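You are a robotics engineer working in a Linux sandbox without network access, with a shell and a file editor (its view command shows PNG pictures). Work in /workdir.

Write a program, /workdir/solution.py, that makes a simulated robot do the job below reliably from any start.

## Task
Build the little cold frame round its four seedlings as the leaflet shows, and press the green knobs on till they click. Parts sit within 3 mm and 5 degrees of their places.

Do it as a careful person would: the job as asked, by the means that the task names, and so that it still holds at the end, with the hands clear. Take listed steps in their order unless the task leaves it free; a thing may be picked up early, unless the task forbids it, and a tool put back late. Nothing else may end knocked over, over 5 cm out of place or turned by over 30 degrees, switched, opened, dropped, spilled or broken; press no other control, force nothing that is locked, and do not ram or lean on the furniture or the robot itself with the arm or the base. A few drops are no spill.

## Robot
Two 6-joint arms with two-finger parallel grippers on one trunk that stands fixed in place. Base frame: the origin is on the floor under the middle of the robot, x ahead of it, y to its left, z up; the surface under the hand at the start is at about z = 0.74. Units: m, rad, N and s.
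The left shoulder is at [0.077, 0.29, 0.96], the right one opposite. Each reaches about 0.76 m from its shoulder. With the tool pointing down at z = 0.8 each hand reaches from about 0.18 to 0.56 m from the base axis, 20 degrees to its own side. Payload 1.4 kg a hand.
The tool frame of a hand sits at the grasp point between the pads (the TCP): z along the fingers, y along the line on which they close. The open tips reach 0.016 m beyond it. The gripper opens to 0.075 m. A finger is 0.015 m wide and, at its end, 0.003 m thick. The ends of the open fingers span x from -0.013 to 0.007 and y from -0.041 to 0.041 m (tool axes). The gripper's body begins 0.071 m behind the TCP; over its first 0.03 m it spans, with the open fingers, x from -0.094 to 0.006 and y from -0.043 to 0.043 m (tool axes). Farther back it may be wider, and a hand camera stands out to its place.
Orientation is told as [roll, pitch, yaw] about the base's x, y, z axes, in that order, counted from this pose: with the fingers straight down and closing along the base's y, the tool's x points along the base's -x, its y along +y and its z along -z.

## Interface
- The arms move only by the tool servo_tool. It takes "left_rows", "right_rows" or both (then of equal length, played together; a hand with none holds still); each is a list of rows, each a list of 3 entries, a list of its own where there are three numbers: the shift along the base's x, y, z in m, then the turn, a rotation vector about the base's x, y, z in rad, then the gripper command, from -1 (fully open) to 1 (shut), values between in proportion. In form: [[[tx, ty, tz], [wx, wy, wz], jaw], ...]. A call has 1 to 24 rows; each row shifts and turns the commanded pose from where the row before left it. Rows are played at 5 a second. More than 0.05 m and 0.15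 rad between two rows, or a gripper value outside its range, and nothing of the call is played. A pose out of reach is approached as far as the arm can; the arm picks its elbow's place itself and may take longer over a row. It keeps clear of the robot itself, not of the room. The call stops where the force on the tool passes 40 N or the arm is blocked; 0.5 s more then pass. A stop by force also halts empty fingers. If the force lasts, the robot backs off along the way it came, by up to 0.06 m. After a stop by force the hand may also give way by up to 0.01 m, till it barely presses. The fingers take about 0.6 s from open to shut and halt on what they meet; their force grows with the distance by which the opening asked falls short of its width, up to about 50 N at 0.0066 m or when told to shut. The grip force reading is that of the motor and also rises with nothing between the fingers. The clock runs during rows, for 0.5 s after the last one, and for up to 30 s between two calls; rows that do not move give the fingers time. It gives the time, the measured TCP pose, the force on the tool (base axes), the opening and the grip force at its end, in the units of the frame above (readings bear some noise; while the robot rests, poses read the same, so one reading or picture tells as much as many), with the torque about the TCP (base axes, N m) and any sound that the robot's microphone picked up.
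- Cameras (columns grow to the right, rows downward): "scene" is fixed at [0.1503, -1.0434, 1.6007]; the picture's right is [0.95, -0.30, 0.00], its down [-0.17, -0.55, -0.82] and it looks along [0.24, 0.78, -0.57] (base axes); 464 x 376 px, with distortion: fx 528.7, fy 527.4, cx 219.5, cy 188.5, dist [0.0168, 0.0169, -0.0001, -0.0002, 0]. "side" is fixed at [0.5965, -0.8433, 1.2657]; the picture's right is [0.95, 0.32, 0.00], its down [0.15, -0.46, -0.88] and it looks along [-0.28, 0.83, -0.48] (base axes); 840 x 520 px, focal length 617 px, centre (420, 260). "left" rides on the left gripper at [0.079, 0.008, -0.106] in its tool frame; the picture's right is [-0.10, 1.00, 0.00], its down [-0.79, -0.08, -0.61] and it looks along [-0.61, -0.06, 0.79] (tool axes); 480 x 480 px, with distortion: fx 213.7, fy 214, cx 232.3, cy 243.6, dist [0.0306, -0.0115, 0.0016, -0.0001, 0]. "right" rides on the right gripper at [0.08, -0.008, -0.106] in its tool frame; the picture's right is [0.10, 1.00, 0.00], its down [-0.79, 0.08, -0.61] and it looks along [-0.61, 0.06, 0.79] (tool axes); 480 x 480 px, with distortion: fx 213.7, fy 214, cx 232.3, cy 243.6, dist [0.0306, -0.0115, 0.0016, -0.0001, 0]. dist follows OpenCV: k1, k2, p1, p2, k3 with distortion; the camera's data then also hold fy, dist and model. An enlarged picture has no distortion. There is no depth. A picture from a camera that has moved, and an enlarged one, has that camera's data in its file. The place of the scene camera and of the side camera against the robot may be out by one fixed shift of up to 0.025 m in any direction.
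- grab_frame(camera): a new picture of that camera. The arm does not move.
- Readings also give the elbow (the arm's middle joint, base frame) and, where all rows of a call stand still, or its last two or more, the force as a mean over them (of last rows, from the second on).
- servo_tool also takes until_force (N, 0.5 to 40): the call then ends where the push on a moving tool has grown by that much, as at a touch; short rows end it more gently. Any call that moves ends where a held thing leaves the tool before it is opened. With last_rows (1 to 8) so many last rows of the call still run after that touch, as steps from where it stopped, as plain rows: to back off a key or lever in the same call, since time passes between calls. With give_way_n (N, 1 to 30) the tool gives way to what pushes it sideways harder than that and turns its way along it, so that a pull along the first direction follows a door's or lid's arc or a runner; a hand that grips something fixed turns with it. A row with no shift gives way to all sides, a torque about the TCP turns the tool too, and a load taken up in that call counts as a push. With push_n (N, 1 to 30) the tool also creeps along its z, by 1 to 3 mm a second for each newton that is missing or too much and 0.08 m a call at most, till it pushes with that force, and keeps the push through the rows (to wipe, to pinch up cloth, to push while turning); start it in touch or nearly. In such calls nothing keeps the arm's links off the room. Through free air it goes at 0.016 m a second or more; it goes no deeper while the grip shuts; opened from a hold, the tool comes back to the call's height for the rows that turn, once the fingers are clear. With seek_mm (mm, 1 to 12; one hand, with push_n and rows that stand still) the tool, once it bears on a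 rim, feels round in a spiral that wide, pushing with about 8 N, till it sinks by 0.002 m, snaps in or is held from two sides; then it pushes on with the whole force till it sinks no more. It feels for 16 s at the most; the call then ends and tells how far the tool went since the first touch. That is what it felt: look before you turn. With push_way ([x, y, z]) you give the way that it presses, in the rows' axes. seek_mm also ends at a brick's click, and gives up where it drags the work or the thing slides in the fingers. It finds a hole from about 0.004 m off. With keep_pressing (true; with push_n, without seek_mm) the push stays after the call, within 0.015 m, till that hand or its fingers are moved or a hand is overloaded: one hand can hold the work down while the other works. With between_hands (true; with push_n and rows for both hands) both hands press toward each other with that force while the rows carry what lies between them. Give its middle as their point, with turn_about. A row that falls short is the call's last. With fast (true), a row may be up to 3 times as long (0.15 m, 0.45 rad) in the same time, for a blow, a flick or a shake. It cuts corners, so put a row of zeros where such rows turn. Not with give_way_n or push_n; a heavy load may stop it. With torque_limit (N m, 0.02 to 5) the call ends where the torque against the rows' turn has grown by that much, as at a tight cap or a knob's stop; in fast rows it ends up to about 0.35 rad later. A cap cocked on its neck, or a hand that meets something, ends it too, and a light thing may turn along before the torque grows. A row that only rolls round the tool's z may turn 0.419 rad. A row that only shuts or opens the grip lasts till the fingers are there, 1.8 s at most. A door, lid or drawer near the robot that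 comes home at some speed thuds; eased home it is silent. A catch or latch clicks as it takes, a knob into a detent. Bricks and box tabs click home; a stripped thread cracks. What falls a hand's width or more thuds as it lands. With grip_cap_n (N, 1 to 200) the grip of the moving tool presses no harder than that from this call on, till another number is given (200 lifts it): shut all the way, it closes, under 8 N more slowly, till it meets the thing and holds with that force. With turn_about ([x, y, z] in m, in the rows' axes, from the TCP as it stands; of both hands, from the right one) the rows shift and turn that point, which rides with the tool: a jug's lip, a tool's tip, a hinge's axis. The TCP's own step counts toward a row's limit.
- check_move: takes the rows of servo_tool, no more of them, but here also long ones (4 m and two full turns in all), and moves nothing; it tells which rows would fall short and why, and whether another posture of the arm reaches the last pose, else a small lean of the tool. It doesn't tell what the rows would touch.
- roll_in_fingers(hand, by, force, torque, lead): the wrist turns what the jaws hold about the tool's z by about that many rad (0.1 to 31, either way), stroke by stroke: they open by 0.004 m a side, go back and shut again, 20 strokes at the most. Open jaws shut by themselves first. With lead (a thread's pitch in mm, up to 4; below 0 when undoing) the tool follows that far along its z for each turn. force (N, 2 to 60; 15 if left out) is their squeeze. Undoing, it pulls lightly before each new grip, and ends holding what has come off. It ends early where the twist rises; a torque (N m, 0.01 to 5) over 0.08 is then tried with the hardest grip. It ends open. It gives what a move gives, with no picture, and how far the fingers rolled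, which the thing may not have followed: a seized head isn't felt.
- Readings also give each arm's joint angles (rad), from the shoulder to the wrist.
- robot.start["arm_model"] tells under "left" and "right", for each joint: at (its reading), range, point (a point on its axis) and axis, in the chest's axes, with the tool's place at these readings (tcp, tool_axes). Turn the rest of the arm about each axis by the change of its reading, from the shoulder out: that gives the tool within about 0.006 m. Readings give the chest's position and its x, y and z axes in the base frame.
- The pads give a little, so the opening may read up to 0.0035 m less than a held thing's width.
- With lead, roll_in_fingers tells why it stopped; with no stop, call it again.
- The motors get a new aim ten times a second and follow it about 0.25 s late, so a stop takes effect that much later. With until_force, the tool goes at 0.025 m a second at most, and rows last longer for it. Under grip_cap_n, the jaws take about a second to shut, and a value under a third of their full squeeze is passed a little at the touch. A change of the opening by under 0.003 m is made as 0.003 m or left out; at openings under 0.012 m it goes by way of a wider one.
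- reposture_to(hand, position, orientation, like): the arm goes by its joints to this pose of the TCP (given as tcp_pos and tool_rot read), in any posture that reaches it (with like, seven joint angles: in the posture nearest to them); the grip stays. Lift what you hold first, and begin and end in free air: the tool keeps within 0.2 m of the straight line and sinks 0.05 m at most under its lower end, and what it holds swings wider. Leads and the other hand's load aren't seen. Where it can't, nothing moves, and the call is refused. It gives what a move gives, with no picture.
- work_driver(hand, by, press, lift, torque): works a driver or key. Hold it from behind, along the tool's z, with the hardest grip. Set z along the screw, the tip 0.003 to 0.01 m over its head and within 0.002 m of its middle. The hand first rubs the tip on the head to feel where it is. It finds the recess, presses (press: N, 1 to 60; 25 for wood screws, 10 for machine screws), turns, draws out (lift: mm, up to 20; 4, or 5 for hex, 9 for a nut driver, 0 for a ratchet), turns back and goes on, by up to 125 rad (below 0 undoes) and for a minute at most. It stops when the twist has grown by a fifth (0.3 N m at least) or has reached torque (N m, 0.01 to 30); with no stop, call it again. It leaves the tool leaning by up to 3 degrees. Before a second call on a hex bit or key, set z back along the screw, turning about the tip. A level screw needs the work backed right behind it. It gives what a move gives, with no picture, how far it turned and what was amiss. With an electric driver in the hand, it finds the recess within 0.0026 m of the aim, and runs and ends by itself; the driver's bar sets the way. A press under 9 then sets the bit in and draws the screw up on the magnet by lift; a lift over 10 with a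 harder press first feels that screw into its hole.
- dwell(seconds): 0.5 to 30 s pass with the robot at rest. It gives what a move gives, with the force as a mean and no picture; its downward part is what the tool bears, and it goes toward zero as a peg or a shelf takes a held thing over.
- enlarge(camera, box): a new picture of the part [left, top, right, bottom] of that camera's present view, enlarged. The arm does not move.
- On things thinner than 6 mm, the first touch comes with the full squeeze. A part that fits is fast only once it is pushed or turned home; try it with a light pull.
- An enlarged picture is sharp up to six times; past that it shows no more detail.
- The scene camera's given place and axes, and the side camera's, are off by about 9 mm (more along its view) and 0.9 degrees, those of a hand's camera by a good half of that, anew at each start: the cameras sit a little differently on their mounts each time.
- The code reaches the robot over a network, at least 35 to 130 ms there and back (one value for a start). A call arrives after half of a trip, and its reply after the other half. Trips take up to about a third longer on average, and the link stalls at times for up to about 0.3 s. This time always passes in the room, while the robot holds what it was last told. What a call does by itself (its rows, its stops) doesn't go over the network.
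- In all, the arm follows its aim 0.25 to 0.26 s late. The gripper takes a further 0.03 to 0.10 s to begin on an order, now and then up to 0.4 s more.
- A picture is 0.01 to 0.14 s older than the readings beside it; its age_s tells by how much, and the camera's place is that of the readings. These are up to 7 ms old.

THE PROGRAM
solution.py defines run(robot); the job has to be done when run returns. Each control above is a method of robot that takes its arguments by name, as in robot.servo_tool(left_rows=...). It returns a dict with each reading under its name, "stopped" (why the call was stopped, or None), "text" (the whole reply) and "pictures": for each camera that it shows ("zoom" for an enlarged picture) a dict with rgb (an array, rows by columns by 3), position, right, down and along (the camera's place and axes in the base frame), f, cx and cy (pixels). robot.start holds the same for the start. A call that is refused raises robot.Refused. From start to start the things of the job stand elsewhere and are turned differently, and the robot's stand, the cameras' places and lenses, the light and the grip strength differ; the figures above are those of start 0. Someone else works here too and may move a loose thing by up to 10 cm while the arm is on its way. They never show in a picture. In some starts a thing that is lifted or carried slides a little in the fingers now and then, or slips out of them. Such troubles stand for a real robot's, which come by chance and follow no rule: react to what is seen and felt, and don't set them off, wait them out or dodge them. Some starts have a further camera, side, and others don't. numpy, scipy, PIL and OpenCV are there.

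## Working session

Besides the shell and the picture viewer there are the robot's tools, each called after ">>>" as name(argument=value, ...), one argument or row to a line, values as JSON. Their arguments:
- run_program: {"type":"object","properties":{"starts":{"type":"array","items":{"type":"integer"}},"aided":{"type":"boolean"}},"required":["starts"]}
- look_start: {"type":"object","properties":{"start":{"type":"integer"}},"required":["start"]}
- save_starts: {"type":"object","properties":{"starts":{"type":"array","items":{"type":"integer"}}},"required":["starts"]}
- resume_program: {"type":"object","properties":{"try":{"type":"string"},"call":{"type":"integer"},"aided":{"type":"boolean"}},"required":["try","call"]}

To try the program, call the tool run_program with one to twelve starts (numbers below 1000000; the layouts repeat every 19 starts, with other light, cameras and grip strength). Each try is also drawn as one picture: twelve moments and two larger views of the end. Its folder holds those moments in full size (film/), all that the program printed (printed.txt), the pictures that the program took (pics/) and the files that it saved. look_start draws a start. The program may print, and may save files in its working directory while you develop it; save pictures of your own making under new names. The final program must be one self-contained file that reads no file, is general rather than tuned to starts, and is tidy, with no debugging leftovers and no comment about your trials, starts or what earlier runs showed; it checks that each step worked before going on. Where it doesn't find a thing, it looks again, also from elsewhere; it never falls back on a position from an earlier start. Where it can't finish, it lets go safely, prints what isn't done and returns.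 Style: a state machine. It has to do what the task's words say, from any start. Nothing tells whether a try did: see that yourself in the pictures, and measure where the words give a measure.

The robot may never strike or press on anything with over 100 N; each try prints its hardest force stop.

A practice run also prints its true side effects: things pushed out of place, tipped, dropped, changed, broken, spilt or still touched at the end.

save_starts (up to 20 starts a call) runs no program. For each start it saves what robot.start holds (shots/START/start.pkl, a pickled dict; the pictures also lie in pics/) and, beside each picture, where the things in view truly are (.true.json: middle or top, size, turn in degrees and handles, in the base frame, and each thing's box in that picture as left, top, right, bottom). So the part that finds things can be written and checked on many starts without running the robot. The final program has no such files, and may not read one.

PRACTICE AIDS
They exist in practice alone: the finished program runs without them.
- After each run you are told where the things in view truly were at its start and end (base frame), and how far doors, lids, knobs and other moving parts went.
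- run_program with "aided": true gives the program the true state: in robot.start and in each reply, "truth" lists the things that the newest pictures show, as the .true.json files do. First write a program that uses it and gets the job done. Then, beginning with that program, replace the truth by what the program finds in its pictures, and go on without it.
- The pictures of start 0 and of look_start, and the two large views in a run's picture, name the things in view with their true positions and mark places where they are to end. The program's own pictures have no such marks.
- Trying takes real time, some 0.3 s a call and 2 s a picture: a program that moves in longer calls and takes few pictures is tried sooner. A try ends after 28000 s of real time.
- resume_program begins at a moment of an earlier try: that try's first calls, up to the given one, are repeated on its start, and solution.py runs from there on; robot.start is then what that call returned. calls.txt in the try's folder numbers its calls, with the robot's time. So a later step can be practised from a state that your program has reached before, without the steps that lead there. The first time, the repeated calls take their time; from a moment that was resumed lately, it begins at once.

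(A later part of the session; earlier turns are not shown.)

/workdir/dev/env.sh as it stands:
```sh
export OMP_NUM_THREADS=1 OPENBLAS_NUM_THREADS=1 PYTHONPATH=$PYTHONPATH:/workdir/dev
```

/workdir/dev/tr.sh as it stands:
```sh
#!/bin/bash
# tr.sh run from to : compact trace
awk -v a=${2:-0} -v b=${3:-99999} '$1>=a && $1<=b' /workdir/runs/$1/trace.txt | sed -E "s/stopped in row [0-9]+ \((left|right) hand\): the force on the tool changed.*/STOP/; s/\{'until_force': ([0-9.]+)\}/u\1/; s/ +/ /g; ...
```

>>> run_program(
  starts=[170,171,172,173,174,175,176,177,178,179,180,181],
)

```text
start 170: the program ran to its end; ended at 1065 s after 879 calls; force stops 0; side effects: none; picture: runs/066_start170/film.png
truly, at the start (base frame, m): frame base middle [0.443, 0.17, 0.751], turned -75.0 degrees; potted seedling middle [0.689, -0.199, 0.776], turned -45.0 degrees; potted seedling middle [0.427, -0.125, 0.776], turned -27.0 degrees; potted seedling middle [0.561, -0.296, 0.776], turned -134.0 degrees; potted seedling middle [0.339, -0.232, 0.776], turned 58.0 degrees; corner post middle [0.534, -0.02, 0.814], turned 175.0 degrees; corner post middle [0.529, -0.076, 0.814], turned 85.0 degrees; corner post middle [0.524, -0.132, 0.814], turned 175.0 degrees; corner post middle [0.52, -0.187, 0.814], turned 85.0 degrees; short pane middle [0.466, 0.423, 0.791], turned -83.0 degrees; short pane middle [0.505, 0.428, 0.791], turned -83.0 degrees; long pane middle [0.545, 0.432, 0.791], turned -83.0 degrees; long pane middle [0.585, 0.437, 0.791], turned -83.0 degrees; top frame middle [0.33, 0.438, 0.748], turned -91.0 degrees; frame lid middle [0.453, -0.293, 0.755], turned 1.0 degrees; frame lid middle [0.312, -0.101, 0.755], turned -158.0 degrees
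truly, at the end (base frame, m): frame base middle [0.444, 0.17, 0.751], turned -75.0 degrees; potted seedling middle [0.484, 0.138, 0.788], turned 15.0 degrees; potted seedling middle [0.405, 0.203, 0.788], turned 18.0 degrees; potted seedling middle [0.425, 0.123, 0.788], turned -89.0 degrees; potted seedling middle [0.463, 0.217, 0.788], turned 132.0 degrees; corner post middle [0.531, 0.094, 0.814], turned 105.0 degrees; corner post middle [0.405, 0.061, 0.814], turned 14.0 degrees; corner post middle [0.357, 0.245, 0.814], turned -75.0 degrees; corner post middle [0.483, 0.279, 0.814], turned -165.0 degrees; short pane middle [0.468, 0.078, 0.807], turned -165.0 degrees; short pane middle [0.42, 0.262, 0.807], turned -165.0 degrees; long pane middle [0.381, 0.153, 0.807], turned 105.0 degrees; long pane middle [0.506, 0.186, 0.807], turned 105.0 degrees; top frame middle [0.444, 0.17, 0.862], turned -75.0 degrees; frame lid middle [0.455, 0.127, 0.88], turned 105.0 degrees; frame lid middle [0.432, 0.213, 0.88], turned -75.0 degrees
done {'pot': 4, 'post': 4, 'short pane': 2, 'long pane': 2, 'frame': 1, 'knob': 4, 'lid': 2} cpu 160 mem 637

start 171: the program ran to its end; ended at 1158 s after 1003 calls; force stops 0; side effects: none; picture: runs/066_start171/film.png
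truly, at the start (base frame, m): frame base middle [0.434, 0.069, 0.751], turned -81.0 degrees; potted seedling middle [0.565, -0.408, 0.776], turned 4.0 degrees; potted seedling middle [0.555, -0.266, 0.776], turned 143.0 degrees; potted seedling middle [0.723, -0.251, 0.776], turned -22.0 degrees; potted seedling middle [0.365, -0.383, 0.776], turned 34.0 degrees; corner post middle [0.425, -0.125, 0.814], turned -166.0 degrees; corner post middle [0.438, -0.179, 0.814], turned 104.0 degrees; corner post middle [0.452, -0.234, 0.814], turned -166.0 degrees; corner post middle [0.466, -0.288, 0.814], turned 104.0 degrees; short pane middle [0.516, 0.361, 0.791], turned -91.0 degrees; short pane middle [0.556, 0.36, 0.791], turned -91.0 degrees; long pane middle [0.596, 0.36, 0.791], turned -91.0 degrees; long pane middle [0.636, 0.359, 0.791], turned -91.0 degrees; top frame middle [0.354, 0.36, 0.748], turned -88.0 degrees; frame lid middle [0.301, -0.135, 0.755], turned -85.0 degrees; frame lid middle [0.317, -0.232, 0.755], turned -85.0 degrees
truly, at the end (base frame, m): frame base middle [0.435, 0.069, 0.751], turned -81.0 degrees; potted seedling middle [0.412, 0.022, 0.788], turned 56.0 degrees; potted seedling middle [0.457, 0.116, 0.788], turned -42.0 degrees; potted seedling middle [0.472, 0.032, 0.788], turned 77.0 degrees; potted seedling middle [0.398, 0.105, 0.788], turned 58.0 degrees; corner post middle [0.483, 0.173, 0.814], turned -171.0 degrees; corner post middle [0.386, -0.036, 0.814], turned 11.0 degrees; corner post middle [0.355, 0.151, 0.814], turned -81.0 degrees; corner post middle [0.515, -0.014, 0.814], turned 99.0 degrees; short pane middle [0.451, -0.025, 0.807], turned -171.0 degrees; short pane middle [0.419, 0.162, 0.807], turned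 -170.0 degrees; long pane middle [0.371, 0.058, 0.807], turned 100.0 degrees; long pane middle [0.499, 0.079, 0.807], turned 99.0 degrees; top frame middle [0.435, 0.068, 0.862], turned -81.0 degrees; frame lid middle [0.427, 0.112, 0.88], turned -81.0 degrees; frame lid middle [0.441, 0.024, 0.88], turned -80.0 degrees
77 grasp Setback: the knob is not where it should be.
875 carry Setback: the left arm was stopped on its way: stopped in row 6 (left hand): the held thing left the tool; the commanded pose is now the measured one.
Not done: a knob may be loose.
done {'pot': 4, 'post': 4, 'short pane': 2, 'long pane': 2, 'frame': 1, 'knob': 4, 'lid': 2} cpu 154 mem 569

start 172: the program ran to its end; ended at 1075 s after 838 calls; force stops 0; side effects: none; picture: runs/066_start172/film.png
truly, at the start (base frame, m): frame base middle [0.456, 0.121, 0.751], turned -91.0 degrees; potted seedling middle [0.489, -0.288, 0.776], turned -95.0 degrees; potted seedling middle [0.687, -0.217, 0.776], turned -49.0 degrees; potted seedling middle [0.296, -0.261, 0.776], turned -7.0 degrees; potted seedling middle [0.393, -0.256, 0.776], turned -18.0 degrees; corner post middle [0.512, -0.052, 0.814], turned -173.0 degrees; corner post middle [0.519, -0.107, 0.814], turned 97.0 degrees; corner post middle [0.526, -0.163, 0.814], turned -173.0 degrees; corner post middle [0.532, -0.218, 0.814], turned 97.0 degrees; short pane middle [0.473, 0.392, 0.791], turned -98.0 degrees; short pane middle [0.512, 0.386, 0.791], turned -98.0 degrees; long pane middle [0.552, 0.381, 0.791], turned -98.0 degrees; long pane middle [0.592, 0.375, 0.791], turned -98.0 degrees; top frame middle [0.329, 0.396, 0.748], turned -80.0 degrees; frame lid middle [0.34, -0.062, 0.755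], turned -86.0 degrees; frame lid middle [0.28, -0.159, 0.755], turned 92.0 degrees
truly, at the end (base frame, m): frame base middle [0.456, 0.121, 0.751], turned -91.0 degrees; potted seedling middle [0.487, 0.08, 0.788], turned -50.0 degrees; potted seedling middle [0.428, 0.164, 0.788], turned -95.0 degrees; potted seedling middle [0.488, 0.163, 0.788], turned 37.0 degrees; potted seedling middle [0.426, 0.079, 0.788], turned 86.0 degrees; corner post middle [0.523, 0.215, 0.814], turned 179.0 degrees; corner post middle [0.39, 0.026, 0.814], turned -1.0 degrees; corner post middle [0.392, 0.217, 0.814], turned -91.0 degrees; corner post middle [0.52, 0.025, 0.814], turned 89.0 degrees; short pane middle [0.456, 0.025, 0.807], turned 179.0 degrees; short pane middle [0.458, 0.215, 0.807], turned 179.0 degrees; long pane middle [0.391, 0.121, 0.807], turned 89.0 degrees; long pane middle [0.521, 0.12, 0.807], turned 89.0 degrees; top frame middle [0.456, 0.121, 0.862], turned -91.0 degrees; frame lid middle [0.457, 0.165, 0.88], turned -91.0 degrees; frame lid middle [0.456, 0.076, 0.88], turned 90.0 degrees
done {'pot': 4, 'post': 4, 'short pane': 2, 'long pane': 2, 'frame': 1, 'knob': 4, 'lid': 2} cpu 172 mem 423

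start 173: the program ran to its end; ended at 1031 s after 884 calls; force stops 0; side effects: none; picture: runs/066_start173/film.png
truly, at the start (base frame, m): frame base middle [0.355, 0.015, 0.751], turned -91.0 degrees; potted seedling middle [0.616, -0.165, 0.776], turned 34.0 degrees; potted seedling middle [0.415, -0.152, 0.776], turned 13.0 degrees; potted seedling middle [0.361, -0.423, 0.776], turned 114.0 degrees; potted seedling middle [0.385, -0.286, 0.776], turned -63.0 degrees; corner post middle [0.496, -0.118, 0.814], turned 179.0 degrees; corner post middle [0.495, -0.174, 0.814], turned 89.0 degrees; corner post middle [0.494, -0.23, 0.814], turned 179.0 degrees; corner post middle [0.494, -0.286, 0.814], turned 89.0 degrees; short pane middle [0.426, 0.301, 0.791], turned -73.0 degrees; short pane middle [0.465, 0.312, 0.791], turned -73.0 degrees; long pane middle [0.503, 0.324, 0.791], turned -73.0 degrees; long pane middle [0.541, 0.335, 0.791], turned -73.0 degrees; top frame middle [0.275, 0.298, 0.748], turned -89.0 degrees; frame lid middle [0.277, -0.185, 0.755], turned -91.0 degrees; frame lid middle [0.283, -0.312, 0.755], turned -97.0 degrees
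truly, at the end (base frame, m): frame base middle [0.355, 0.015, 0.751], turned -91.0 degrees; potted seedling middle [0.383, -0.027, 0.788], turned 65.0 degrees; potted seedling middle [0.324, -0.028, 0.788], turned -33.0 degrees; potted seedling middle [0.325, 0.057, 0.788], turned 144.0 degrees; potted seedling middle [0.386, 0.058, 0.788], turned 12.0 degrees; corner post middle [0.421, 0.109, 0.814], turned 180.0 degrees; corner post middle [0.288, -0.08, 0.814], turned -1.0 degrees; corner post middle [0.291, 0.11, 0.814], turned -91.0 degrees; corner post middle [0.418, -0.082, 0.814], turned 89.0 degrees; short pane middle [0.354, -0.081, 0.807], turned -1.0 degrees; short pane middle [0.356, 0.109, 0.807], turned -1.0 degrees; long pane middle [0.419, 0.013, 0.807], turned -91.0 degrees; long pane middle [0.289, 0.015, 0.807], turned -91.0 degrees; top frame middle [0.354, 0.015, 0.862], turned -91.0 degrees; frame lid middle [0.354, 0.059, 0.88], turned -91.0 degrees; frame lid middle [0.355, -0.031, 0.88], turned -91.0 degrees
75 grasp Setback: the knob is not where it should be.
done {'pot': 4, 'post': 4, 'short pane': 2, 'long pane': 2, 'frame': 1, 'knob': 4, 'lid': 2} cpu 156 mem 327

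start 174: the program ran to its end; ended at 1302 s after 1047 calls; force stops 0; side effects: none; picture: runs/066_start174/film.png
truly, at the start (base frame, m): frame base middle [0.429, 0.229, 0.751], turned 87.0 degrees; potted seedling middle [0.393, -0.159, 0.776], turned 50.0 degrees; potted seedling middle [0.294, -0.194, 0.776], turned -172.0 degrees; potted seedling middle [0.263, 0.199, 0.776], turned 179.0 degrees; potted seedling middle [0.41, -0.248, 0.776], turned 82.0 degrees; corner post middle [0.521, 0.061, 0.814], turned -178.0 degrees; corner post middle [0.522, 0.005, 0.814], turned 92.0 degrees; corner post middle [0.524, -0.051, 0.814], turned -178.0 degrees; corner post middle [0.526, -0.107, 0.814], turned 92.0 degrees; short pane middle [0.449, 0.51, 0.791], turned -79.0 degrees; short pane middle [0.488, 0.518, 0.791], turned -79.0 degrees; long pane middle [0.527, 0.526, 0.791], turned -79.0 degrees; long pane middle [0.566, 0.533, 0.791], turned -79.0 degrees; top frame middle [0.317, 0.506, 0.748], turned -91.0 degrees; frame lid middle [0.272, 0.036, 0.755], turned -87.0 degrees; frame lid middle [0.338, -0.065, 0.755], turned -95.0 degrees
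truly, at the end (base frame, m): frame base middle [0.429, 0.229, 0.751], turned 87.0 degrees; potted seedling middle [0.456, 0.186, 0.788], turned 17.0 degrees; potted seedling middle [0.462, 0.268, 0.788], turned -116.0 degrees; potted seedling middle [0.402, 0.271, 0.788], turned -80.0 degrees; potted seedling middle [0.396, 0.187, 0.788], turned 168.0 degrees; corner post middle [0.369, 0.328, 0.814], turned -93.0 degrees; corner post middle [0.499, 0.32, 0.814], turned 177.0 degrees; corner post middle [0.488, 0.13, 0.814], turned 86.0 degrees; corner post middle [0.358, 0.138, 0.814], turned -2.0 degrees; short pane middle [0.424, 0.134, 0.807], turned 177.0 degrees; short pane middle [0.434, 0.324, 0.807], turned 177.0 degrees; long pane middle [0.494, 0.226, 0.807], turned 87.0 degrees; long pane middle [0.363, 0.233, 0.807], turned 87.0 degrees; top frame middle [0.429, 0.229, 0.862], turned -93.0 degrees; frame lid middle [0.426, 0.185, 0.88], turned -93.0 degrees; frame lid middle [0.432, 0.273, 0.88], turned -94.0 degrees
179 carry Setback: the left arm was stopped on its way: stopped in row 21 (left hand): the held thing left the tool; the commanded pose is now the measured one.
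190 verify Setback: the pot is not where it should be.
775 grasp Setback: the lift of the knob was stopped: stopped in row 4 (left hand): the held thing left the tool; the commanded pose is now the measured one.
done {'pot': 4, 'post': 4, 'short pane': 2, 'long pane': 2, 'frame': 1, 'knob': 4, 'lid': 2} cpu 174 mem 520

start 175: the program ran to its end; ended at 1184 s after 1070 calls; force stops 0; side effects: none; picture: runs/066_start175/film.png
truly, at the start (base frame, m): frame base middle [0.495, -0.064, 0.751], turned 170.0 degrees; potted seedling middle [0.29, -0.175, 0.776], turned 77.0 degrees; potted seedling middle [0.412, -0.44, 0.776], turned 84.0 degrees; potted seedling middle [0.589, -0.512, 0.776], turned 102.0 degrees; potted seedling middle [0.471, -0.286, 0.776], turned -92.0 degrees; corner post middle [0.54, -0.211, 0.814], turned 180.0 degrees; corner post middle [0.54, -0.267, 0.814], turned 90.0 degrees; corner post middle [0.54, -0.323, 0.814], turned 180.0 degrees; corner post middle [0.54, -0.379, 0.814], turned 90.0 degrees; short pane middle [0.492, 0.261, 0.791], turned -87.0 degrees; short pane middle [0.532, 0.263, 0.791], turned -87.0 degrees; long pane middle [0.572, 0.265, 0.791], turned -87.0 degrees; long pane middle [0.612, 0.267, 0.791], turned -87.0 degrees; top frame middle [0.374, 0.246, 0.748], turned -89.0 degrees; frame lid middle [0.363, -0.278, 0.755], turned -64.0 degrees; frame lid middle [0.315, -0.446, 0.755], turned -8.0 degrees
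truly, at the end (base frame, m): frame base middle [0.467, -0.048, 0.751], turned 169.0 degrees; potted seedling middle [0.501, -0.086, 0.788], turned 6.0 degrees; potted seedling middle [0.515, -0.027, 0.788], turned 72.0 degrees; potted seedling middle [0.421, -0.07, 0.788], turned 167.0 degrees; potted seedling middle [0.431, -0.01, 0.788], turned -58.0 degrees; corner post middle [0.573, -0.001, 0.814], turned 170.0 degrees; corner post middle [0.361, -0.095, 0.814], turned -11.0 degrees; corner post middle [0.386, 0.034, 0.814], turned -101.0 degrees; corner post middle [0.549, -0.129, 0.814], turned 79.0 degrees; short pane middle [0.561, -0.065, 0.807], turned -101.0 degrees; short pane middle [0.374, -0.03, 0.807], turned -101.0 degrees; long pane middle [0.479, 0.016, 0.807], turned -10.0 degrees; long pane middle [0.456, -0.112, 0.807], turned -11.0 degrees; top frame middle [0.467, -0.048, 0.862], turned 169.0 degrees; frame lid middle [0.424, -0.04, 0.88], turned -11.0 degrees; frame lid middle [0.51, -0.056, 0.88], turned -11.0 degrees
done {'pot': 4, 'post': 4, 'short pane': 2, 'long pane': 2, 'frame': 1, 'knob': 4, 'lid': 2} cpu 201 mem 525

start 176: the program ran to its end; ended at 1042 s after 908 calls; force stops 0; side effects: none; picture: runs/066_start176/film.png
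truly, at the start (base frame, m): frame base middle [0.44, -0.03, 0.751], turned -90.0 degrees; potted seedling middle [0.284, -0.124, 0.776], turned -68.0 degrees; potted seedling middle [0.322, -0.463, 0.776], turned 125.0 degrees; potted seedling middle [0.575, -0.082, 0.776], turned -176.0 degrees; potted seedling middle [0.563, -0.484, 0.776], turned 11.0 degrees; corner post middle [0.549, -0.187, 0.814], turned 177.0 degrees; corner post middle [0.546, -0.243, 0.814], turned 87.0 degrees; corner post middle [0.543, -0.299, 0.814], turned 177.0 degrees; corner post middle [0.54, -0.355, 0.814], turned 87.0 degrees; short pane middle [0.491, 0.2, 0.791], turned -54.0 degrees; short pane middle [0.523, 0.223, 0.791], turned -54.0 degrees; long pane middle [0.555, 0.247, 0.791], turned -54.0 degrees; long pane middle [0.588, 0.27, 0.791], turned -54.0 degrees; top frame middle [0.325, 0.225, 0.748], turned -90.0 degrees; frame lid middle [0.314, -0.225, 0.755], turned -119.0 degrees; frame lid middle [0.441, -0.247, 0.755], turned 173.0 degrees
truly, at the end (base frame, m): frame base middle [0.417, -0.024, 0.751], turned -90.0 degrees; potted seedling middle [0.447, 0.019, 0.788], turned -128.0 degrees; potted seedling middle [0.389, 0.018, 0.788], turned 125.0 degrees; potted seedling middle [0.388, -0.065, 0.788], turned -177.0 degrees; potted seedling middle [0.446, -0.067, 0.788], turned 59.0 degrees; corner post middle [0.352, 0.072, 0.814], turned -91.0 degrees; corner post middle [0.351, -0.119, 0.814], turned 0.0 degrees; corner post middle [0.483, 0.071, 0.814], turned -180.0 degrees; corner post middle [0.481, -0.12, 0.814], turned 89.0 degrees; short pane middle [0.417, -0.12, 0.807], turned 0.0 degrees; short pane middle [0.418, 0.071, 0.807], turned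 -1.0 degrees; long pane middle [0.483, -0.025, 0.807], turned -90.0 degrees; long pane middle [0.352, -0.024, 0.807], turned -90.0 degrees; top frame middle [0.417, -0.024, 0.862], turned -90.0 degrees; frame lid middle [0.416, 0.019, 0.88], turned -90.0 degrees; frame lid middle [0.417, -0.07, 0.88], turned -90.0 degrees
done {'pot': 4, 'post': 4, 'short pane': 2, 'long pane': 2, 'frame': 1, 'knob': 4, 'lid': 2} cpu 166 mem 357

start 177: the program ran to its end; ended at 1097 s after 889 calls; force stops 0; side effects: none; picture: runs/066_start177/film.png
truly, at the start (base frame, m): frame base middle [0.388, -0.001, 0.751], turned 0.0 degrees; potted seedling middle [0.213, -0.123, 0.776], turned -90.0 degrees; potted seedling middle [0.268, -0.198, 0.776], turned -28.0 degrees; potted seedling middle [0.337, -0.159, 0.776], turned 89.0 degrees; potted seedling middle [0.377, -0.404, 0.776], turned -131.0 degrees; corner post middle [0.502, -0.158, 0.814], turned -167.0 degrees; corner post middle [0.514, -0.213, 0.814], turned 103.0 degrees; corner post middle [0.527, -0.267, 0.814], turned -167.0 degrees; corner post middle [0.539, -0.322, 0.814], turned 103.0 degrees; short pane middle [0.436, 0.29, 0.791], turned -101.0 degrees; short pane middle [0.476, 0.283, 0.791], turned -101.0 degrees; long pane middle [0.515, 0.275, 0.791], turned -101.0 degrees; long pane middle [0.554, 0.268, 0.791], turned -101.0 degrees; top frame middle [0.275, 0.28, 0.748], turned -90.0 degrees; frame lid middle [0.226, -0.394, 0.755], turned -163.0 degrees; frame lid middle [0.386, -0.261, 0.755], turned -67.0 degrees
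truly, at the end (base frame, m): frame base middle [0.388, -0.001, 0.751], turned 0.0 degrees; potted seedling middle [0.432, 0.028, 0.788], turned 57.0 degrees; potted seedling middle [0.431, -0.03, 0.788], turned -73.0 degrees; potted seedling middle [0.347, 0.028, 0.788], turned 45.0 degrees; potted seedling middle [0.347, -0.032, 0.788], turned -86.0 degrees; corner post middle [0.483, 0.064, 0.814], turned 180.0 degrees; corner post middle [0.293, -0.066, 0.814], turned 0.0 degrees; corner post middle [0.293, 0.064, 0.814], turned -90.0 degrees; corner post middle [0.483, -0.066, 0.814], turned 90.0 degrees; short pane middle [0.483, -0.001, 0.807], turned 90.0 degrees; short pane middle [0.292, -0.001, 0.807], turned 90.0 degrees; long pane middle [0.389, -0.066, 0.807], turned 180.0 degrees; long pane middle [0.387, 0.064, 0.807], turned -180.0 degrees; top frame middle [0.388, -0.001, 0.862], turned -180.0 degrees; frame lid middle [0.433, 0.0, 0.88], turned 0.0 degrees; frame lid middle [0.343, -0.002, 0.88], turned 0.0 degrees
100 grasp Setback: the lift of the pot was stopped: stopped in row 4 (left hand): the held thing left the tool; the commanded pose is now the measured one.
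done {'pot': 4, 'post': 4, 'short pane': 2, 'long pane': 2, 'frame': 1, 'knob': 4, 'lid': 2} cpu 187 mem 466

start 178: the program ran to its end; ended at 871 s after 738 calls; force stops 0; side effects: none; picture: runs/066_start178/film.png
truly, at the start (base frame, m): frame base middle [0.357, 0.051, 0.751], turned -84.0 degrees; potted seedling middle [0.224, -0.137, 0.776], turned 93.0 degrees; potted seedling middle [0.662, -0.294, 0.776], turned -33.0 degrees; potted seedling middle [0.393, -0.26, 0.776], turned -38.0 degrees; potted seedling middle [0.35, -0.405, 0.776], turned 34.0 degrees; corner post middle [0.502, -0.137, 0.814], turned 177.0 degrees; corner post middle [0.499, -0.193, 0.814], turned 87.0 degrees; corner post middle [0.496, -0.249, 0.814], turned 177.0 degrees; corner post middle [0.494, -0.305, 0.814], turned 87.0 degrees; short pane middle [0.434, 0.313, 0.791], turned -95.0 degrees; short pane middle [0.474, 0.31, 0.791], turned -95.0 degrees; long pane middle [0.514, 0.306, 0.791], turned -95.0 degrees; long pane middle [0.554, 0.303, 0.791], turned -95.0 degrees; top frame middle [0.298, 0.351, 0.748], turned -96.0 degrees; frame lid middle [0.363, -0.15, 0.755], turned -53.0 degrees; frame lid middle [0.261, -0.294, 0.755], turned -109.0 degrees
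truly, at the end (base frame, m): frame base middle [0.357, 0.051, 0.751], turned -84.0 degrees; potted seedling middle [0.382, 0.097, 0.788], turned 158.0 degrees; potted seedling middle [0.323, 0.09, 0.788], turned -26.0 degrees; potted seedling middle [0.331, 0.006, 0.788], turned -92.0 degrees; potted seedling middle [0.392, 0.012, 0.788], turned 26.0 degrees; corner post middle [0.283, 0.139, 0.814], turned -85.0 degrees; corner post middle [0.302, -0.051, 0.814], turned 6.0 degrees; corner post middle [0.413, 0.152, 0.814], turned -174.0 degrees; corner post middle [0.432, -0.037, 0.814], turned 96.0 degrees; short pane middle [0.368, -0.044, 0.807], turned -174.0 degrees; short pane middle [0.348, 0.145, 0.807], turned -174.0 degrees; long pane middle [0.423, 0.058, 0.807], turned 96.0 degrees; long pane middle [0.293, 0.044, 0.807], turned 96.0 degrees; top frame middle [0.357, 0.05, 0.862], turned -84.0 degrees; frame lid middle [0.361, 0.005, 0.88], turned -84.0 degrees; frame lid middle [0.352, 0.094, 0.88], turned -84.0 degrees
done {'pot': 4, 'post': 4, 'short pane': 2, 'long pane': 2, 'frame': 1, 'knob': 4, 'lid': 2} cpu 118 mem 306

start 179: the program ran to its end; ended at 1006 s after 793 calls; force stops 0; side effects: none; picture: runs/066_start179/film.png
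truly, at the start (base frame, m): frame base middle [0.44, 0.17, 0.751], turned -90.0 degrees; potted seedling middle [0.281, -0.294, 0.776], turned 114.0 degrees; potted seedling middle [0.411, -0.307, 0.776], turned 103.0 degrees; potted seedling middle [0.58, 0.183, 0.776], turned -65.0 degrees; potted seedling middle [0.629, -0.28, 0.776], turned 132.0 degrees; corner post middle [0.525, -0.054, 0.814], turned 164.0 degrees; corner post middle [0.51, -0.108, 0.814], turned 74.0 degrees; corner post middle [0.495, -0.162, 0.814], turned 164.0 degrees; corner post middle [0.48, -0.216, 0.814], turned 74.0 degrees; short pane middle [0.475, 0.482, 0.791], turned -95.0 degrees; short pane middle [0.515, 0.479, 0.791], turned -95.0 degrees; long pane middle [0.555, 0.475, 0.791], turned -95.0 degrees; long pane middle [0.594, 0.472, 0.791], turned -95.0 degrees; top frame middle [0.348, 0.446, 0.748], turned -89.0 degrees; frame lid middle [0.31, -0.027, 0.755], turned 22.0 degrees; frame lid middle [0.327, -0.176, 0.755], turned -10.0 degrees
truly, at the end (base frame, m): frame base middle [0.44, 0.17, 0.751], turned -90.0 degrees; potted seedling middle [0.409, 0.213, 0.788], turned 100.0 degrees; potted seedling middle [0.41, 0.129, 0.788], turned -152.0 degrees; potted seedling middle [0.469, 0.212, 0.788], turned -50.0 degrees; potted seedling middle [0.471, 0.129, 0.788], turned -137.0 degrees; corner post middle [0.505, 0.075, 0.814], turned 89.0 degrees; corner post middle [0.505, 0.265, 0.814], turned -179.0 degrees; corner post middle [0.375, 0.265, 0.814], turned -89.0 degrees; corner post middle [0.375, 0.075, 0.814], turned 0.0 degrees; short pane middle [0.441, 0.075, 0.807], turned -180.0 degrees; short pane middle [0.44, 0.265, 0.807], turned 180.0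 degrees; long pane middle [0.505, 0.17, 0.807], turned 90.0 degrees; long pane middle [0.375, 0.169, 0.807], turned 90.0 degrees; top frame middle [0.44, 0.17, 0.862], turned -90.0 degrees; frame lid middle [0.439, 0.125, 0.88], turned 90.0 degrees; frame lid middle [0.44, 0.213, 0.88], turned 90.0 degrees
done {'pot': 4, 'post': 4, 'short pane': 2, 'long pane': 2, 'frame': 1, 'knob': 4, 'lid': 2} cpu 149 mem 420

start 180: the program ran to its end; ended at 1187 s after 963 calls; force stops 0; side effects: none; picture: runs/066_start180/film.png
truly, at the start (base frame, m): frame base middle [0.459, 0.136, 0.751], turned -89.0 degrees; potted seedling middle [0.618, 0.076, 0.776], turned 178.0 degrees; potted seedling middle [0.741, -0.093, 0.776], turned -166.0 degrees; potted seedling middle [0.471, -0.355, 0.776], turned -17.0 degrees; potted seedling middle [0.441, -0.262, 0.776], turned -74.0 degrees; corner post middle [0.546, -0.071, 0.814], turned 177.0 degrees; corner post middle [0.543, -0.127, 0.814], turned 87.0 degrees; corner post middle [0.54, -0.183, 0.814], turned 177.0 degrees; corner post middle [0.537, -0.239, 0.814], turned 87.0 degrees; short pane middle [0.478, 0.379, 0.791], turned -89.0 degrees; short pane middle [0.518, 0.379, 0.791], turned -89.0 degrees; long pane middle [0.558, 0.38, 0.791], turned -89.0 degrees; long pane middle [0.598, 0.38, 0.791], turned -89.0 degrees; top frame middle [0.343, 0.401, 0.748], turned -99.0 degrees; frame lid middle [0.345, -0.07, 0.755], turned -99.0 degrees; frame lid middle [0.322, -0.183, 0.755], turned -82.0 degrees
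truly, at the end (base frame, m): frame base middle [0.459, 0.136, 0.751], turned -89.0 degrees; potted seedling middle [0.49, 0.178, 0.788], turned 134.0 degrees; potted seedling middle [0.43, 0.178, 0.788], turned -166.0 degrees; potted seedling middle [0.431, 0.094, 0.788], turned 23.0 degrees; potted seedling middle [0.489, 0.095, 0.788], turned -56.0 degrees; corner post middle [0.523, 0.232, 0.814], turned -179.0 degrees; corner post middle [0.526, 0.042, 0.814], turned 91.0 degrees; corner post middle [0.392, 0.23, 0.814], turned -89.0 degrees; corner post middle [0.396, 0.04, 0.814], turned 1.0 degrees; short pane middle [0.46, 0.041, 0.807], turned -179.0 degrees; short pane middle [0.458, 0.231, 0.807], turned -179.0 degrees; long pane middle [0.394, 0.134, 0.807], turned 91.0 degrees; long pane middle [0.524, 0.137, 0.807], turned 91.0 degrees; top frame middle [0.459, 0.136, 0.862], turned -89.0 degrees; frame lid middle [0.459, 0.18, 0.88], turned -89.0 degrees; frame lid middle [0.46, 0.091, 0.88], turned -89.0 degrees
done {'pot': 4, 'post': 4, 'short pane': 2, 'long pane': 2, 'frame': 1, 'knob': 4, 'lid': 2} cpu 187 mem 481

start 181: the program ran to its end; ended at 1214 s after 1031 calls; force stops 0; side effects: none; picture: runs/066_start181/film.png
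truly, at the start (base frame, m): frame base middle [0.456, 0.16, 0.751], turned 82.0 degrees; potted seedling middle [0.404, -0.264, 0.776], turned -26.0 degrees; potted seedling middle [0.564, -0.281, 0.776], turned 167.0 degrees; potted seedling middle [0.31, -0.348, 0.776], turned 0.0 degrees; potted seedling middle [0.305, -0.219, 0.776], turned -28.0 degrees; corner post middle [0.559, -0.009, 0.814], turned -178.0 degrees; corner post middle [0.561, -0.065, 0.814], turned 92.0 degrees; corner post middle [0.563, -0.121, 0.814], turned -178.0 degrees; corner post middle [0.564, -0.177, 0.814], turned 92.0 degrees; short pane middle [0.502, 0.417, 0.791], turned -82.0 degrees; short pane middle [0.541, 0.423, 0.791], turned -82.0 degrees; long pane middle [0.581, 0.429, 0.791], turned -82.0 degrees; long pane middle [0.621, 0.435, 0.791], turned -82.0 degrees; top frame middle [0.357, 0.461, 0.748], turned 76.0 degrees; frame lid middle [0.347, -0.035, 0.755], turned -92.0 degrees; frame lid middle [0.391, -0.128, 0.755], turned -84.0 degrees
truly, at the end (base frame, m): frame base middle [0.443, 0.153, 0.751], turned 89.0 degrees; potted seedling middle [0.413, 0.197, 0.788], turned 77.0 degrees; potted seedling middle [0.411, 0.111, 0.788], turned -164.0 degrees; potted seedling middle [0.473, 0.111, 0.788], turned -17.0 degrees; potted seedling middle [0.473, 0.194, 0.788], turned 16.0 degrees; corner post middle [0.506, 0.056, 0.814], turned 88.0 degrees; corner post middle [0.511, 0.246, 0.814], turned 178.0 degrees; corner post middle [0.38, 0.25, 0.814], turned -93.0 degrees; corner post middle [0.376, 0.059, 0.814], turned -2.0 degrees; short pane middle [0.441, 0.057, 0.807], turned 179.0 degrees; short pane middle [0.446, 0.248, 0.807], turned 179.0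 degrees; long pane middle [0.378, 0.154, 0.807], turned 89.0 degrees; long pane middle [0.508, 0.151, 0.807], turned 88.0 degrees; top frame middle [0.443, 0.153, 0.862], turned 88.0 degrees; frame lid middle [0.441, 0.107, 0.88], turned -92.0 degrees; frame lid middle [0.445, 0.197, 0.88], turned -91.0 degrees
953 carry Setback: the lid is not where it should be.
done {'pot': 4, 'post': 4, 'short pane': 2, 'long pane': 2, 'frame': 1, 'knob': 4, 'lid': 2} cpu 182 mem 502
```

```bash
cd /workdir/dev; . ./env.sh; for d in ../runs/066_*; do echo $d $(grep -c snap $d/trace.txt) $(grep -c "pop" $d/trace.txt) $(grep -c thud $d/trace.txt); done; W=170 bash tr.sh 066_start171 860 1003 | head -130
```

```text
../runs/066_start170 4 0 0
../runs/066_start171 4 0 0
../runs/066_start172 4 0 0
../runs/066_start173 4 0 0
../runs/066_start174 4 0 0
../runs/066_start175 4 0 0
../runs/066_start176 4 0 0
../runs/066_start177 4 0 0
../runs/066_start178 4 0 0
../runs/066_start179 4 0 0
../runs/066_start180 4 0 0
../runs/066_start181 4 0 0
862 fit 217 sight lid [0.82] hand 1.1/0.1 lid 1.0/0.2
863 l 3 rows u12 at [301.4, -129.4, 768.2] F [-0.4, 1.9, 0.0] w 36.0 g 0.0 
864 l 1 rows u12 at [302.7, -131.7, 768.9] F [-1.6, 1.7, 0.5] w 36.0 g 0.0 
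865 l 1 rows u12 at [302.4, -132.2, 769.2] F [-1.0, 2.0, 0.1] w 36.0 g 0.1 
866 l 1 rows u12 at [300.1, -128.4, 765.8] F [0.8, -1.9, -0.4] w 36.0 g 0.1 
867 fit 218 sight lid [0.69] hand 0.8/0.1 lid 0.3/0.1
868 l 1 rows u12 at [301.0, -132.7, 768.7] F [0.0, 0.6, 0.5] w 36.0 g 0.0 
869 l 1 rows u12 at [301.3, -131.9, 770.2] F [1.1, -2.5, -0.7] w 36.0 g 0.0 
870 l 1 rows u12 at [302.1, -132.0, 770.0] F [0.4, -1.3, -0.7] w 36.0 g 0.0 
871 fit 219 sight lid [0.69] hand 0.2/0.0 lid 0.1/0.0
872 l 1 rows {'grip_cap_n': 200} at [302.0, -132.1, 770.1] F [0.8, -0.8, 0.2] w 18.8 g 50.0 
873 STATE carry
874 fit 220 carry lid [0.72] lid 0.3/0.1
875 l 21 rows {} at [359.1, -117.0, 900.9] F [0.3, -0.1, -0.9] w 0.0 g 38.7 stopped in row 6 (left hand): the held thing left the tool; the commanded p 
875 TROUBLE the left arm was stopped on its way: stopped in row 6 (left hand): the held thing left the tool; the commanded pose is now the measured one
875 STATE recover
876 l 1 rows {} at [359.2, -116.7, 900.7] F [0.3, -0.8, -0.8] w 0.0 g 38.5 
877 l 1 rows {} at [359.3, -116.9, 901.0] F [-0.4, 0.6, -0.6] w 36.0 g 0.0 
878 STATE choose mem 569
878 STATE survey
906 JUMP 221 find_again base [0.63] 0.4/0.0 [434.65 64.45 762. ] [0. 0. 1.]
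906 JUMP 222 find_again post rack [0.69] 1.3/0.2 [ 443.81 -210.18 738.81] [0. 0. 1.]
906 JUMP 223 find_again pane rack [0.73] 0.8/0.2 [545.58 355.32 739.6 ] [0. 0. 1.]
910 JUMP 224 examine lid [0.86] 40.0/11.6 [ 339.07 -129.75 739.35] [-0. 0. 1.]
910 fit 225 examine lid [0.86] hand 0.1/0.0 hand 0.1/0.0 lid 0.0/0.0
910 seek lid True [ 339.08 -129.76 740. ] lean 0 False
910 STATE choose mem 569
910 STATE grasp right lid [ 316.41 -235.91 740. ] to [442. 20. 864.] tilt 20
912 fit 226 sight lid [0.84] hand 0.5/0.2 lid 2.0/0.1
913 r 3 rows u12 at [313.8, -230.8, 770.0] F [-0.2, 0.0, 0.3] w 36.0 g 0.0 
914 r 1 rows u12 at [317.6, -229.1, 770.4] F [-0.6, -0.7, 0.4] w 36.0 g 0.1 
915 r 1 rows u12 at [317.9, -230.1, 770.9] F [1.2, 0.4, -1.0] w 36.0 g 0.0 
916 r 1 rows u12 at [316.4, -229.5, 770.1] F [0.3, -0.2, -0.7] w 36.0 g 0.1 
917 fit 227 sight lid [0.78] hand 1.1/0.1 lid 0.4/0.0
918 r 1 rows {'grip_cap_n': 200} at [316.4, -229.6, 770.5] F [-0.3, -0.3, -0.9] w 18.8 g 50.0 
919 STATE carry
920 fit 228 carry lid [0.73] lid 0.5/0.1
922 STATE insert
924 fit 229 measure lid [0.72 0.78 0.77 0.29 0.74 0.35 0. 0.76 0.61 0.42] frame 0.4/0.0 hand 0.9/0.2 hand 1.7/0.2 lid 1.5/0.5
924 off [ 2.06 2.55 42.91] [0.07 0.24 0.67] miss 4.0
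925 r 3 rows u10 at [439.0, 28.8, 902.5] F [2.7, 1.5, 1.1] w 18.8 g 50.1 
926 r 1 rows u10 at [440.1, 30.2, 904.3] F [-1.6, -1.4, -0.5] w 18.8 g 49.9 
927 r 1 rows u10 at [440.0, 31.4, 904.7] F [0.9, 1.4, 0.5] w 18.8 g 49.9 
928 r 1 rows u10 at [440.2, 29.2, 902.4] F [1.7, 1.8, 0.0] w 18.8 g 50.1 
930 fit 230 measure lid [0.65 0.71 0. 0.24 0.68 0.61 0. 0.73 0. 0.4 ] frame 0.2/0.2 hand 0.2/0.2 hand 1.4/0.4 lid 0.2/0.1
930 off [-0.67 -1.09 5.94] [-0.09 0.38 -0.24] miss 1.5
931 r 1 rows u10 at [441.2, 30.7, 904.8] F [3.2, 2.6, -0.6] w 18.8 g 50.2 
932 r 1 rows u10 at [439.3, 29.2, 904.7] F [2.5, 2.2, -0.6] w 18.8 g 49.6 
933 r 1 rows u10 at [440.4, 29.8, 905.3] F [-1.3, -1.2, -0.4] w 18.8 g 50.4 
934 r 1 rows u10 at [441.0, 30.3, 906.0] F [-1.1, -0.9, -1.1] w 18.8 g 50.2 
936 fit 231 measure lid [0.67 0.72 0. 0.2 0.68 0.58 0. 0.73 0.24 0.46] frame 0.3/0.0 hand 0.4/0.1 hand 0.8/0.3 lid 0.3/0.1
936 off [ 1.05 0.05 10.78] [ 0.36 -0.28 0.1 ] miss 1.1
937 r 1 rows u10 at [441.9, 31.1, 904.7] F [-2.2, -1.6, -0.3] w 18.8 g 50.0 
938 r 1 rows u10 at [439.8, 30.5, 903.5] F [-1.9, -2.2, -0.2] w 18.8 g 50.2 
940 fit 232 measure lid [0.68 0.7 0. 0.17 0.72 0.66 0. 0.74 0.24 0.48] frame 0.9/0.1 hand 0.6/0.1 hand 1.5/0.4 lid 0.1/0.1
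940 off [ 0.97 -1.43 8.43] [-0.41 0.2 -0.33] miss 2.1
941 r 1 rows u10 at [439.0, 30.1, 901.6] F [3.2, 1.9, -1.0] w 18.8 g 49.9 
942 r 1 rows u10 at [439.3, 30.9, 902.3] F [-0.5, 0.1, -2.2] w 18.8 g 50.4 
943 r 1 rows u10 at [439.8, 32.4, 904.8] F [-0.9, -1.9, -1.3] w 18.8 g 50.3 
944 r 1 rows u10 at [438.2, 31.2, 902.9] F [1.6, 1.4, 0.2] w 18.8 g 50.1 
946 fit 233 measure lid [0.68 0.71 0. 0.16 0.72 0.64 0. 0.74 0.19 0.45] frame 0.6/0.1 hand 0.5/0.1 hand 1.1/0.5 lid 0.1/0.1
946 off [-0.65 -1.09 7.01] [-0.19 0.22 -0.02] miss 1.3
947 r 1 rows u8 at [438.2, 31.6, 896.8] F [2.6, 1.1, 3.0] w 18.8 g 49.9 
948 r 1 rows u8 at [438.1, 31.4, 895.9] F [1.4, 1.1, 6.5] w 18.8 g 50.4 
950 fit 234 measure lid [0.76 0.71 0. 0.2 0.78 0.56 0. 0.73 0. 0.49] frame 0.3/0.1 hand 0.3/0.0 hand 1.3/0.3 lid 0.2/0.3
950 off [-0.67 -0.42 1.39] [ 0.1 0.13 -0.02] miss 0.8
950 STATE release
951 r 1 rows {} at [436.9, 31.2, 893.7] F [0.4, 0.3, 1.2] w 25.8 g 0.0 
952 STATE verify
954 fit 235 measure lid [0.79 0.71 0. 0.18 0.74 0.62 0. 0.73 0.5 0.51] frame 0.6/0.1 hand 0.4/0.1 hand 0.6/0.5 lid 1.4/0.4
954 off [-0.68 -0.37 1.15] [0.13 0.32 0.23] miss 1.0
954 STATE choose mem 569
954 STATE grasp left lid [ 339.08 -129.76 740. ] to [425. 109. 864.] tilt 30
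957 fit 236 sight lid [0.77] hand 0.9/0.2 lid 3.2/0.1
958 l 3 rows u12 at [343.2, -121.3, 771.3] F [0.2, -0.5, 1.4] w 36.0 g 0.1 
959 l 1 rows u12 at [341.7, -123.4, 766.3] F [-0.6, 2.0, 1.1] w 36.0 g 0.1 
960 l 1 rows u12 at [342.1, -124.1, 766.6] F [-0.5, 1.8, 0.2] w 36.0 g 0.0 
961 fit 237 sight lid [0.73] hand 1.1/0.2 lid 0.9/0.2
962 l 1 rows u12 at [341.4, -124.6, 766.6] F [0.3, 1.6, 0.8] w 36.0 g 0.1 
963 l 1 rows u12 at [341.1, -124.5, 766.2] F [0.5, -0.2, 0.8] w 36.0 g 0.1 
964 l 1 rows u12 at [340.4, -125.6, 766.6] F [-0.6, 2.3, -0.5] w 36.0 g 0.1 
965 fit 238 sight lid [0.74] hand 0.6/0.2 lid 0.5/0.1
966 l 1 rows {'grip_cap_n': 200} at [341.1, -126.4, 766.9] F [-0.3, 1.1, -0.1] w 18.8 g 49.6 
967 STATE carry
968 fit 239 carry lid [0.79] lid 0.7/0.3
970 STATE insert
972 fit 240 measure lid [0.66 0.8 0. 0. 0.45 0.8 0.14 0. 0.62 0.64] frame 2.0/0.4 hand 1.4/0.3 hand 0.8/0.2 lid 1.8/0.6
972 off [-0.4 0.69 43.14] [-0.25 0.74 0.8 ] miss 1.7
973 l 3 rows u10 at [424.2, 113.9, 898.7] F [-0.4, 0.8, 0.8] w 18.8 g 50.3 
974 l 1 rows u10 at [425.5, 114.2, 895.8] F [-1.5, 0.8, 0.4] w 18.8 g 50.0 
975 l 1 rows u10 at [428.3, 112.8, 896.0] F [-2.5, 0.7, 0.3] w 18.8 g 49.4 
976 l 1 rows u10 at [428.6, 113.2, 896.3] F [-1.3, -0.2, -1.1] w 18.8 g 50.2 
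978 fit 241 measure lid [0.68 0.52 0. 0. 0.3 0. 0.45 0. 0.61 0.17] frame 2.0/0.5 hand 1.4/0.8 hand 2.2/0.8 lid 1.4/0.6
978 off [ 1.68 -2.35 7.61] [-0.1 -0.33 0.22] miss 3.1
979 l 1 rows u10 at [429.1, 114.6, 898.3] F [0.5, -0.3, -1.1] w 18.8 g 49.7 
980 l 1 rows u10 at [428.1, 115.7, 899.4] F [-1.5, -0.1, -0.6] w 18.8 g 50.3 
981 l 1 rows u10 at [426.0, 116.4, 897.7] F [1.8, -0.5, -0.2] w 18.8 g 49.6 
982 l 1 rows u10 at [425.7, 115.3, 897.7] F [0.2, 0.4, -1.1] w 18.8 g 50.0 
984 fit 242 measure lid [0.66 0.39 0. 0. 0. 0.45 0.55 0. 0.51 0.11] frame 0.4/0.2 hand 1.7/0.4 hand 1.1/0.2 lid 0.5/0.5
984 off [-0.32 1.1 8.51] [ 0.56 0.04 -0.18] miss 1.3
985 l 1 rows u10 at [426.2, 114.4, 898.3] F [0.7, -0.6, -1.5] w 18.8 g 50.2 
986 l 1 rows u10 at [425.5, 114.0, 898.5] F [1.2, -1.1, 0.4] w 18.8 g 49.7 
987 l 1 rows u10 at [426.5, 114.0, 898.9] F [-0.5, 0.3, -0.6] w 18.8 g 50.2 
988 l 1 rows u10 at [425.9, 114.4, 898.4] F [-0.2, -0.5, -0.8] w 18.8 g 50.2 
990 fit 243 measure lid [0.62 0.4 0. 0. 0.11 0.26 0.59 0. 0.6 0.04] frame 0.1/0.0 hand 1.0/0.2 hand 0.6/0.1 lid 0.1/0.2
990 off [ 0.2 -0.94 9.29] [-0.14 -0.12 -0.03] miss 1.0
991 l 1 rows u8 at [426.6, 113.2, 890.1] F [1.1, 0.1, 0.3] w 18.8 g 49.4 
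992 l 1 rows u8 at [427.7, 114.2, 889.7] F [-1.5, 0.2, 0.4] w 18.8 g 49.8 STOP
994 fit 244 measure lid [0.75 0.52 0. 0. 0.35 0.28 0.4 0. 0.67 0.09] frame 0.9/0.1 hand 1.7/0.6 hand 1.4/0.2 lid 0.3/0.8
994 off [ 0.45 -1.32 1.4 ] [0.08 0.31 0.17] miss 1.6
994 STATE release
995 l 1 rows {} at [428.0, 113.5, 889.7] F [-0.6, -0.4, 0.1] w 25.8 g 0.1 
996 STATE verify
998 fit 245 measure lid [0.77 0.52 0. 0. 0.35 0. 0.47 0. 0.52 0.56] frame 0.2/0.1 hand 1.1/0.6 hand 0.9/0.4 lid 1.6/0.4
998 off [ 0.64 -1.06 1.05] [ 0.41 -0.1 0.05] miss 1.3
998 STATE choose mem 569
998 STATE inspect
1001 fit 246 inspect lid [0.76 0.76 0. 0. 0.67 0. 0.39 0.64 0.67 0.63] frame 1.2/0.5 hand 2.6/0.7 hand 4.4/1.3 lid 0.8/0.2
1001 fit 247 inspect lid [0.76 0.76 0. 0. 0.66 0. 0.4 0.67 0.68 0.63] frame 0.0/0.0 hand 0.2/0.0 hand 0.1/0.0 lid 1.8/0.5
1001 STATE choose mem 569
1001 STATE finish
```

```bash
cd /workdir/dev; . ./env.sh; W=170 bash tr.sh 066_start181 938 1000 | head -50
```

```text
939 fit 246 measure lid [0.67 0.82 0.66 0. 0. 0. 0.51 0.65 0. 0.6 ] frame 0.4/0.0 hand 1.6/0.5 hand 0.2/0.0 lid 0.2/0.3
939 off [-0.83 -0.82 1.51] [-0.23 -0.06 -0.19] miss 1.4
939 STATE release
940 l 1 rows {} at [438.8, 102.6, 891.7] F [0.2, 0.2, 1.5] w 25.7 g 0.0 
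941 STATE verify
943 fit 247 measure lid [0.7 0.82 0.73 0. 0. 0. 0.56 0.66 0. 0.6 ] frame 0.5/0.0 hand 0.9/0.6 hand 0.3/0.0 lid 1.8/0.2
943 off [-0.88 -0.71 1.34] [-0.19 0.11 -0.1 ] miss 1.2
943 STATE choose mem 502
943 STATE grasp left lid [ 392.21 -131.81 740. ] to [450. 191. 864.] tilt 30
946 fit 248 sight lid [0.78] hand 0.4/0.3 lid 2.9/0.5
947 l 4 rows u12 at [386.7, -137.0, 774.9] F [0.8, 0.2, 0.4] w 35.6 g 0.0 
948 l 1 rows u12 at [385.6, -135.4, 772.3] F [0.4, -0.7, -0.1] w 35.6 g 0.1 
949 l 1 rows u12 at [385.1, -135.5, 772.5] F [-0.3, -0.3, 0.4] w 35.6 g 0.2 
950 l 1 rows u12 at [386.0, -136.5, 773.6] F [-0.3, 1.6, -0.2] w 35.6 g 0.1 
951 fit 249 sight lid [0.6] hand 1.7/0.2 lid 1.2/0.2
952 l 1 rows {'grip_cap_n': 200} at [385.1, -136.5, 773.3] F [-1.0, 0.3, -0.2] w 18.8 g 51.2 
953 STATE carry
953 TROUBLE the lid is not where it should be
953 STATE recover
954 l 1 rows {} at [382.7, -137.1, 826.0] F [-0.2, -0.4, -1.3] w 18.8 g 51.5 
954 STATE carry
955 fit 250 carry lid [0.7] lid 0.8/0.3
956 STATE insert
957 fit 251 measure lid [0.75] lid 0.1/0.1
957 off [-0.37 0.54 54.75] [-0.27 0.1 0.08] miss 0.7
958 l 3 rows u10 at [387.7, -135.8, 780.6] F [-0.3, 0.1, -0.2] w 18.8 g 50.9 
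959 l 1 rows u10 at [386.7, -136.9, 778.0] F [1.8, -2.2, -0.6] w 18.8 g 50.9 
960 l 1 rows u10 at [386.0, -134.7, 774.9] F [1.4, -1.4, 0.2] w 18.8 g 51.0 
961 l 1 rows u10 at [385.5, -135.3, 774.9] F [0.0, 0.1, 0.0] w 18.8 g 50.8 
962 fit 252 measure lid [0.68] lid 0.5/0.5
962 off [ 0.08 -0.16 2.04] [-0.55 -0.41 -0.13] miss 0.3
963 l 1 rows u8 at [385.5, -135.6, 773.2] F [-0.8, 1.5, 5.9] w 18.8 g 50.6 
964 fit 253 measure lid [0.73] lid 0.3/0.5
964 off [ 0.11 0.01 -0.01] [-0.96 -0.54 -0.56] miss 0.7
964 STATE release
965 l 1 rows {} at [385.4, -135.4, 771.3] F [-1.5, 1.3, 1.1] w 25.7 g 0.2 
966 STATE verify
967 fit 254 measure lid [0.82] hand 1.6/0.2 lid 0.8/0.5
967 off [0.25 0.31 0.65] [-0.35 -0.29 0.1 ] miss 0.5
967 STATE choose mem 502
967 STATE survey
990 JUMP 255 find_again base [0.61] 2.8/0.1 [448.14 149.18 761.92] [0. 0. 1.]
990 JUMP 256 find_again post rack [0.67] 1.4/0.2 [563.04 -98.33 739.08] [0. 0. 1.]
990 JUMP 257 find_again pane rack [0.76] 0.6/0.6 [528.45 419.8 739.27] [0. 0. 1.]
990 STATE choose mem 502
990 STATE grasp left lid [ 393.9 -134.31 740.58] to [450. 194. 864.] tilt 20
992 fit 258 sight lid [0.79] hand 0.6/0.1 lid 1.6/0.1
993 l 3 rows u12 at [388.7, -136.2, 771.1] F [-2.8, 1.1, 0.4] w 36.0 g 0.0 
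994 l 1 rows u12 at [388.7, -137.8, 772.4] F [-2.0, 1.6, 0.3] w 36.0 g 0.1 
995 l 1 rows u12 at [386.3, -133.8, 770.0] F [1.2, -2.9, -0.3] w 36.0 g 0.1 
```

```bash
cd /workdir/dev; . ./env.sh; ls ../runs/066_start181; grep -n "^ *95[2-4]" ../runs/066_start181/calls.txt | cut -c1-400; grep -n "snap\|STATE press\|STATE grasp.*knob" ../runs/066_start171/trace.txt | cut -c1-220
```

```text
cal.pkl
calls.txt
film
film.png
fits
glides.txt
pics
printed.txt
snaps
solution.py
trace.txt
952:952 1112.0 s servo_tool
953:953 1113.0 s servo_tool
954:954 1113.8 s servo_tool
30:  62   91.3 STATE grasp right knob [571.73 -55.11 740.  ] to [270.  30. 740.] tilt 30
614: 643  745.6 STATE grasp right knob [269.94 160.93 740.  ] to [513. -18. 870.] tilt 30
645: 676  782.7 STATE press
648: 679  786.9     r 4 rows {} at [512.5, -10.2, 895.1] F [-1.4, -0.7, 9.9] w 19.7 g 50.2  [('heard', 'snap')]
657: 685  791.5 STATE grasp left knob [261.99  79.65 740.  ] to [483. 169. 870.] tilt 20
679: 708  817.6 STATE press
684: 713  824.0     l 3 rows {} at [480.8, 174.9, 886.4] F [-1.1, 1.3, 23.3] w 20.0 g 50.4  [('heard', 'snap')]
693: 719  828.6 STATE grasp left knob [270.6  -20.49 740.  ] to [354. 149. 870.] tilt 20
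711: 740  858.1     l 1 rows {'until_force': 8} at [355.2, 153.2, 890.1] F [-1.6, 0.5, -1.4] w 20.3 g 49.6 stopped in row 1 (left hand): the force on the tool changed by as much as w [('heard', 'snap')]
720: 746  866.5 STATE grasp left knob [355.57 147.43 870.41] to [355. 148. 870.] tilt 20
732: 759  882.2 STATE press
750: 775  901.2 STATE grasp left knob [356.06 146.97 869.52] to [355. 148. 870.] tilt 10
756: 781  907.9 STATE press
775: 798  927.4 STATE grasp left knob [356.9  146.39 869.45] to [356. 147. 870.] tilt 30
783: 806  937.1 STATE press
800: 821  956.5 STATE grasp right knob [ 499.93 -103.65  740.  ] to [386. -40. 870.] tilt 20
826: 848  982.6 STATE press
831: 853  988.8     r 3 rows {} at [385.4, -30.6, 890.1] F [-0.8, -0.6, 22.2] w 20.0 g 50.7  [('heard', 'snap')]
```

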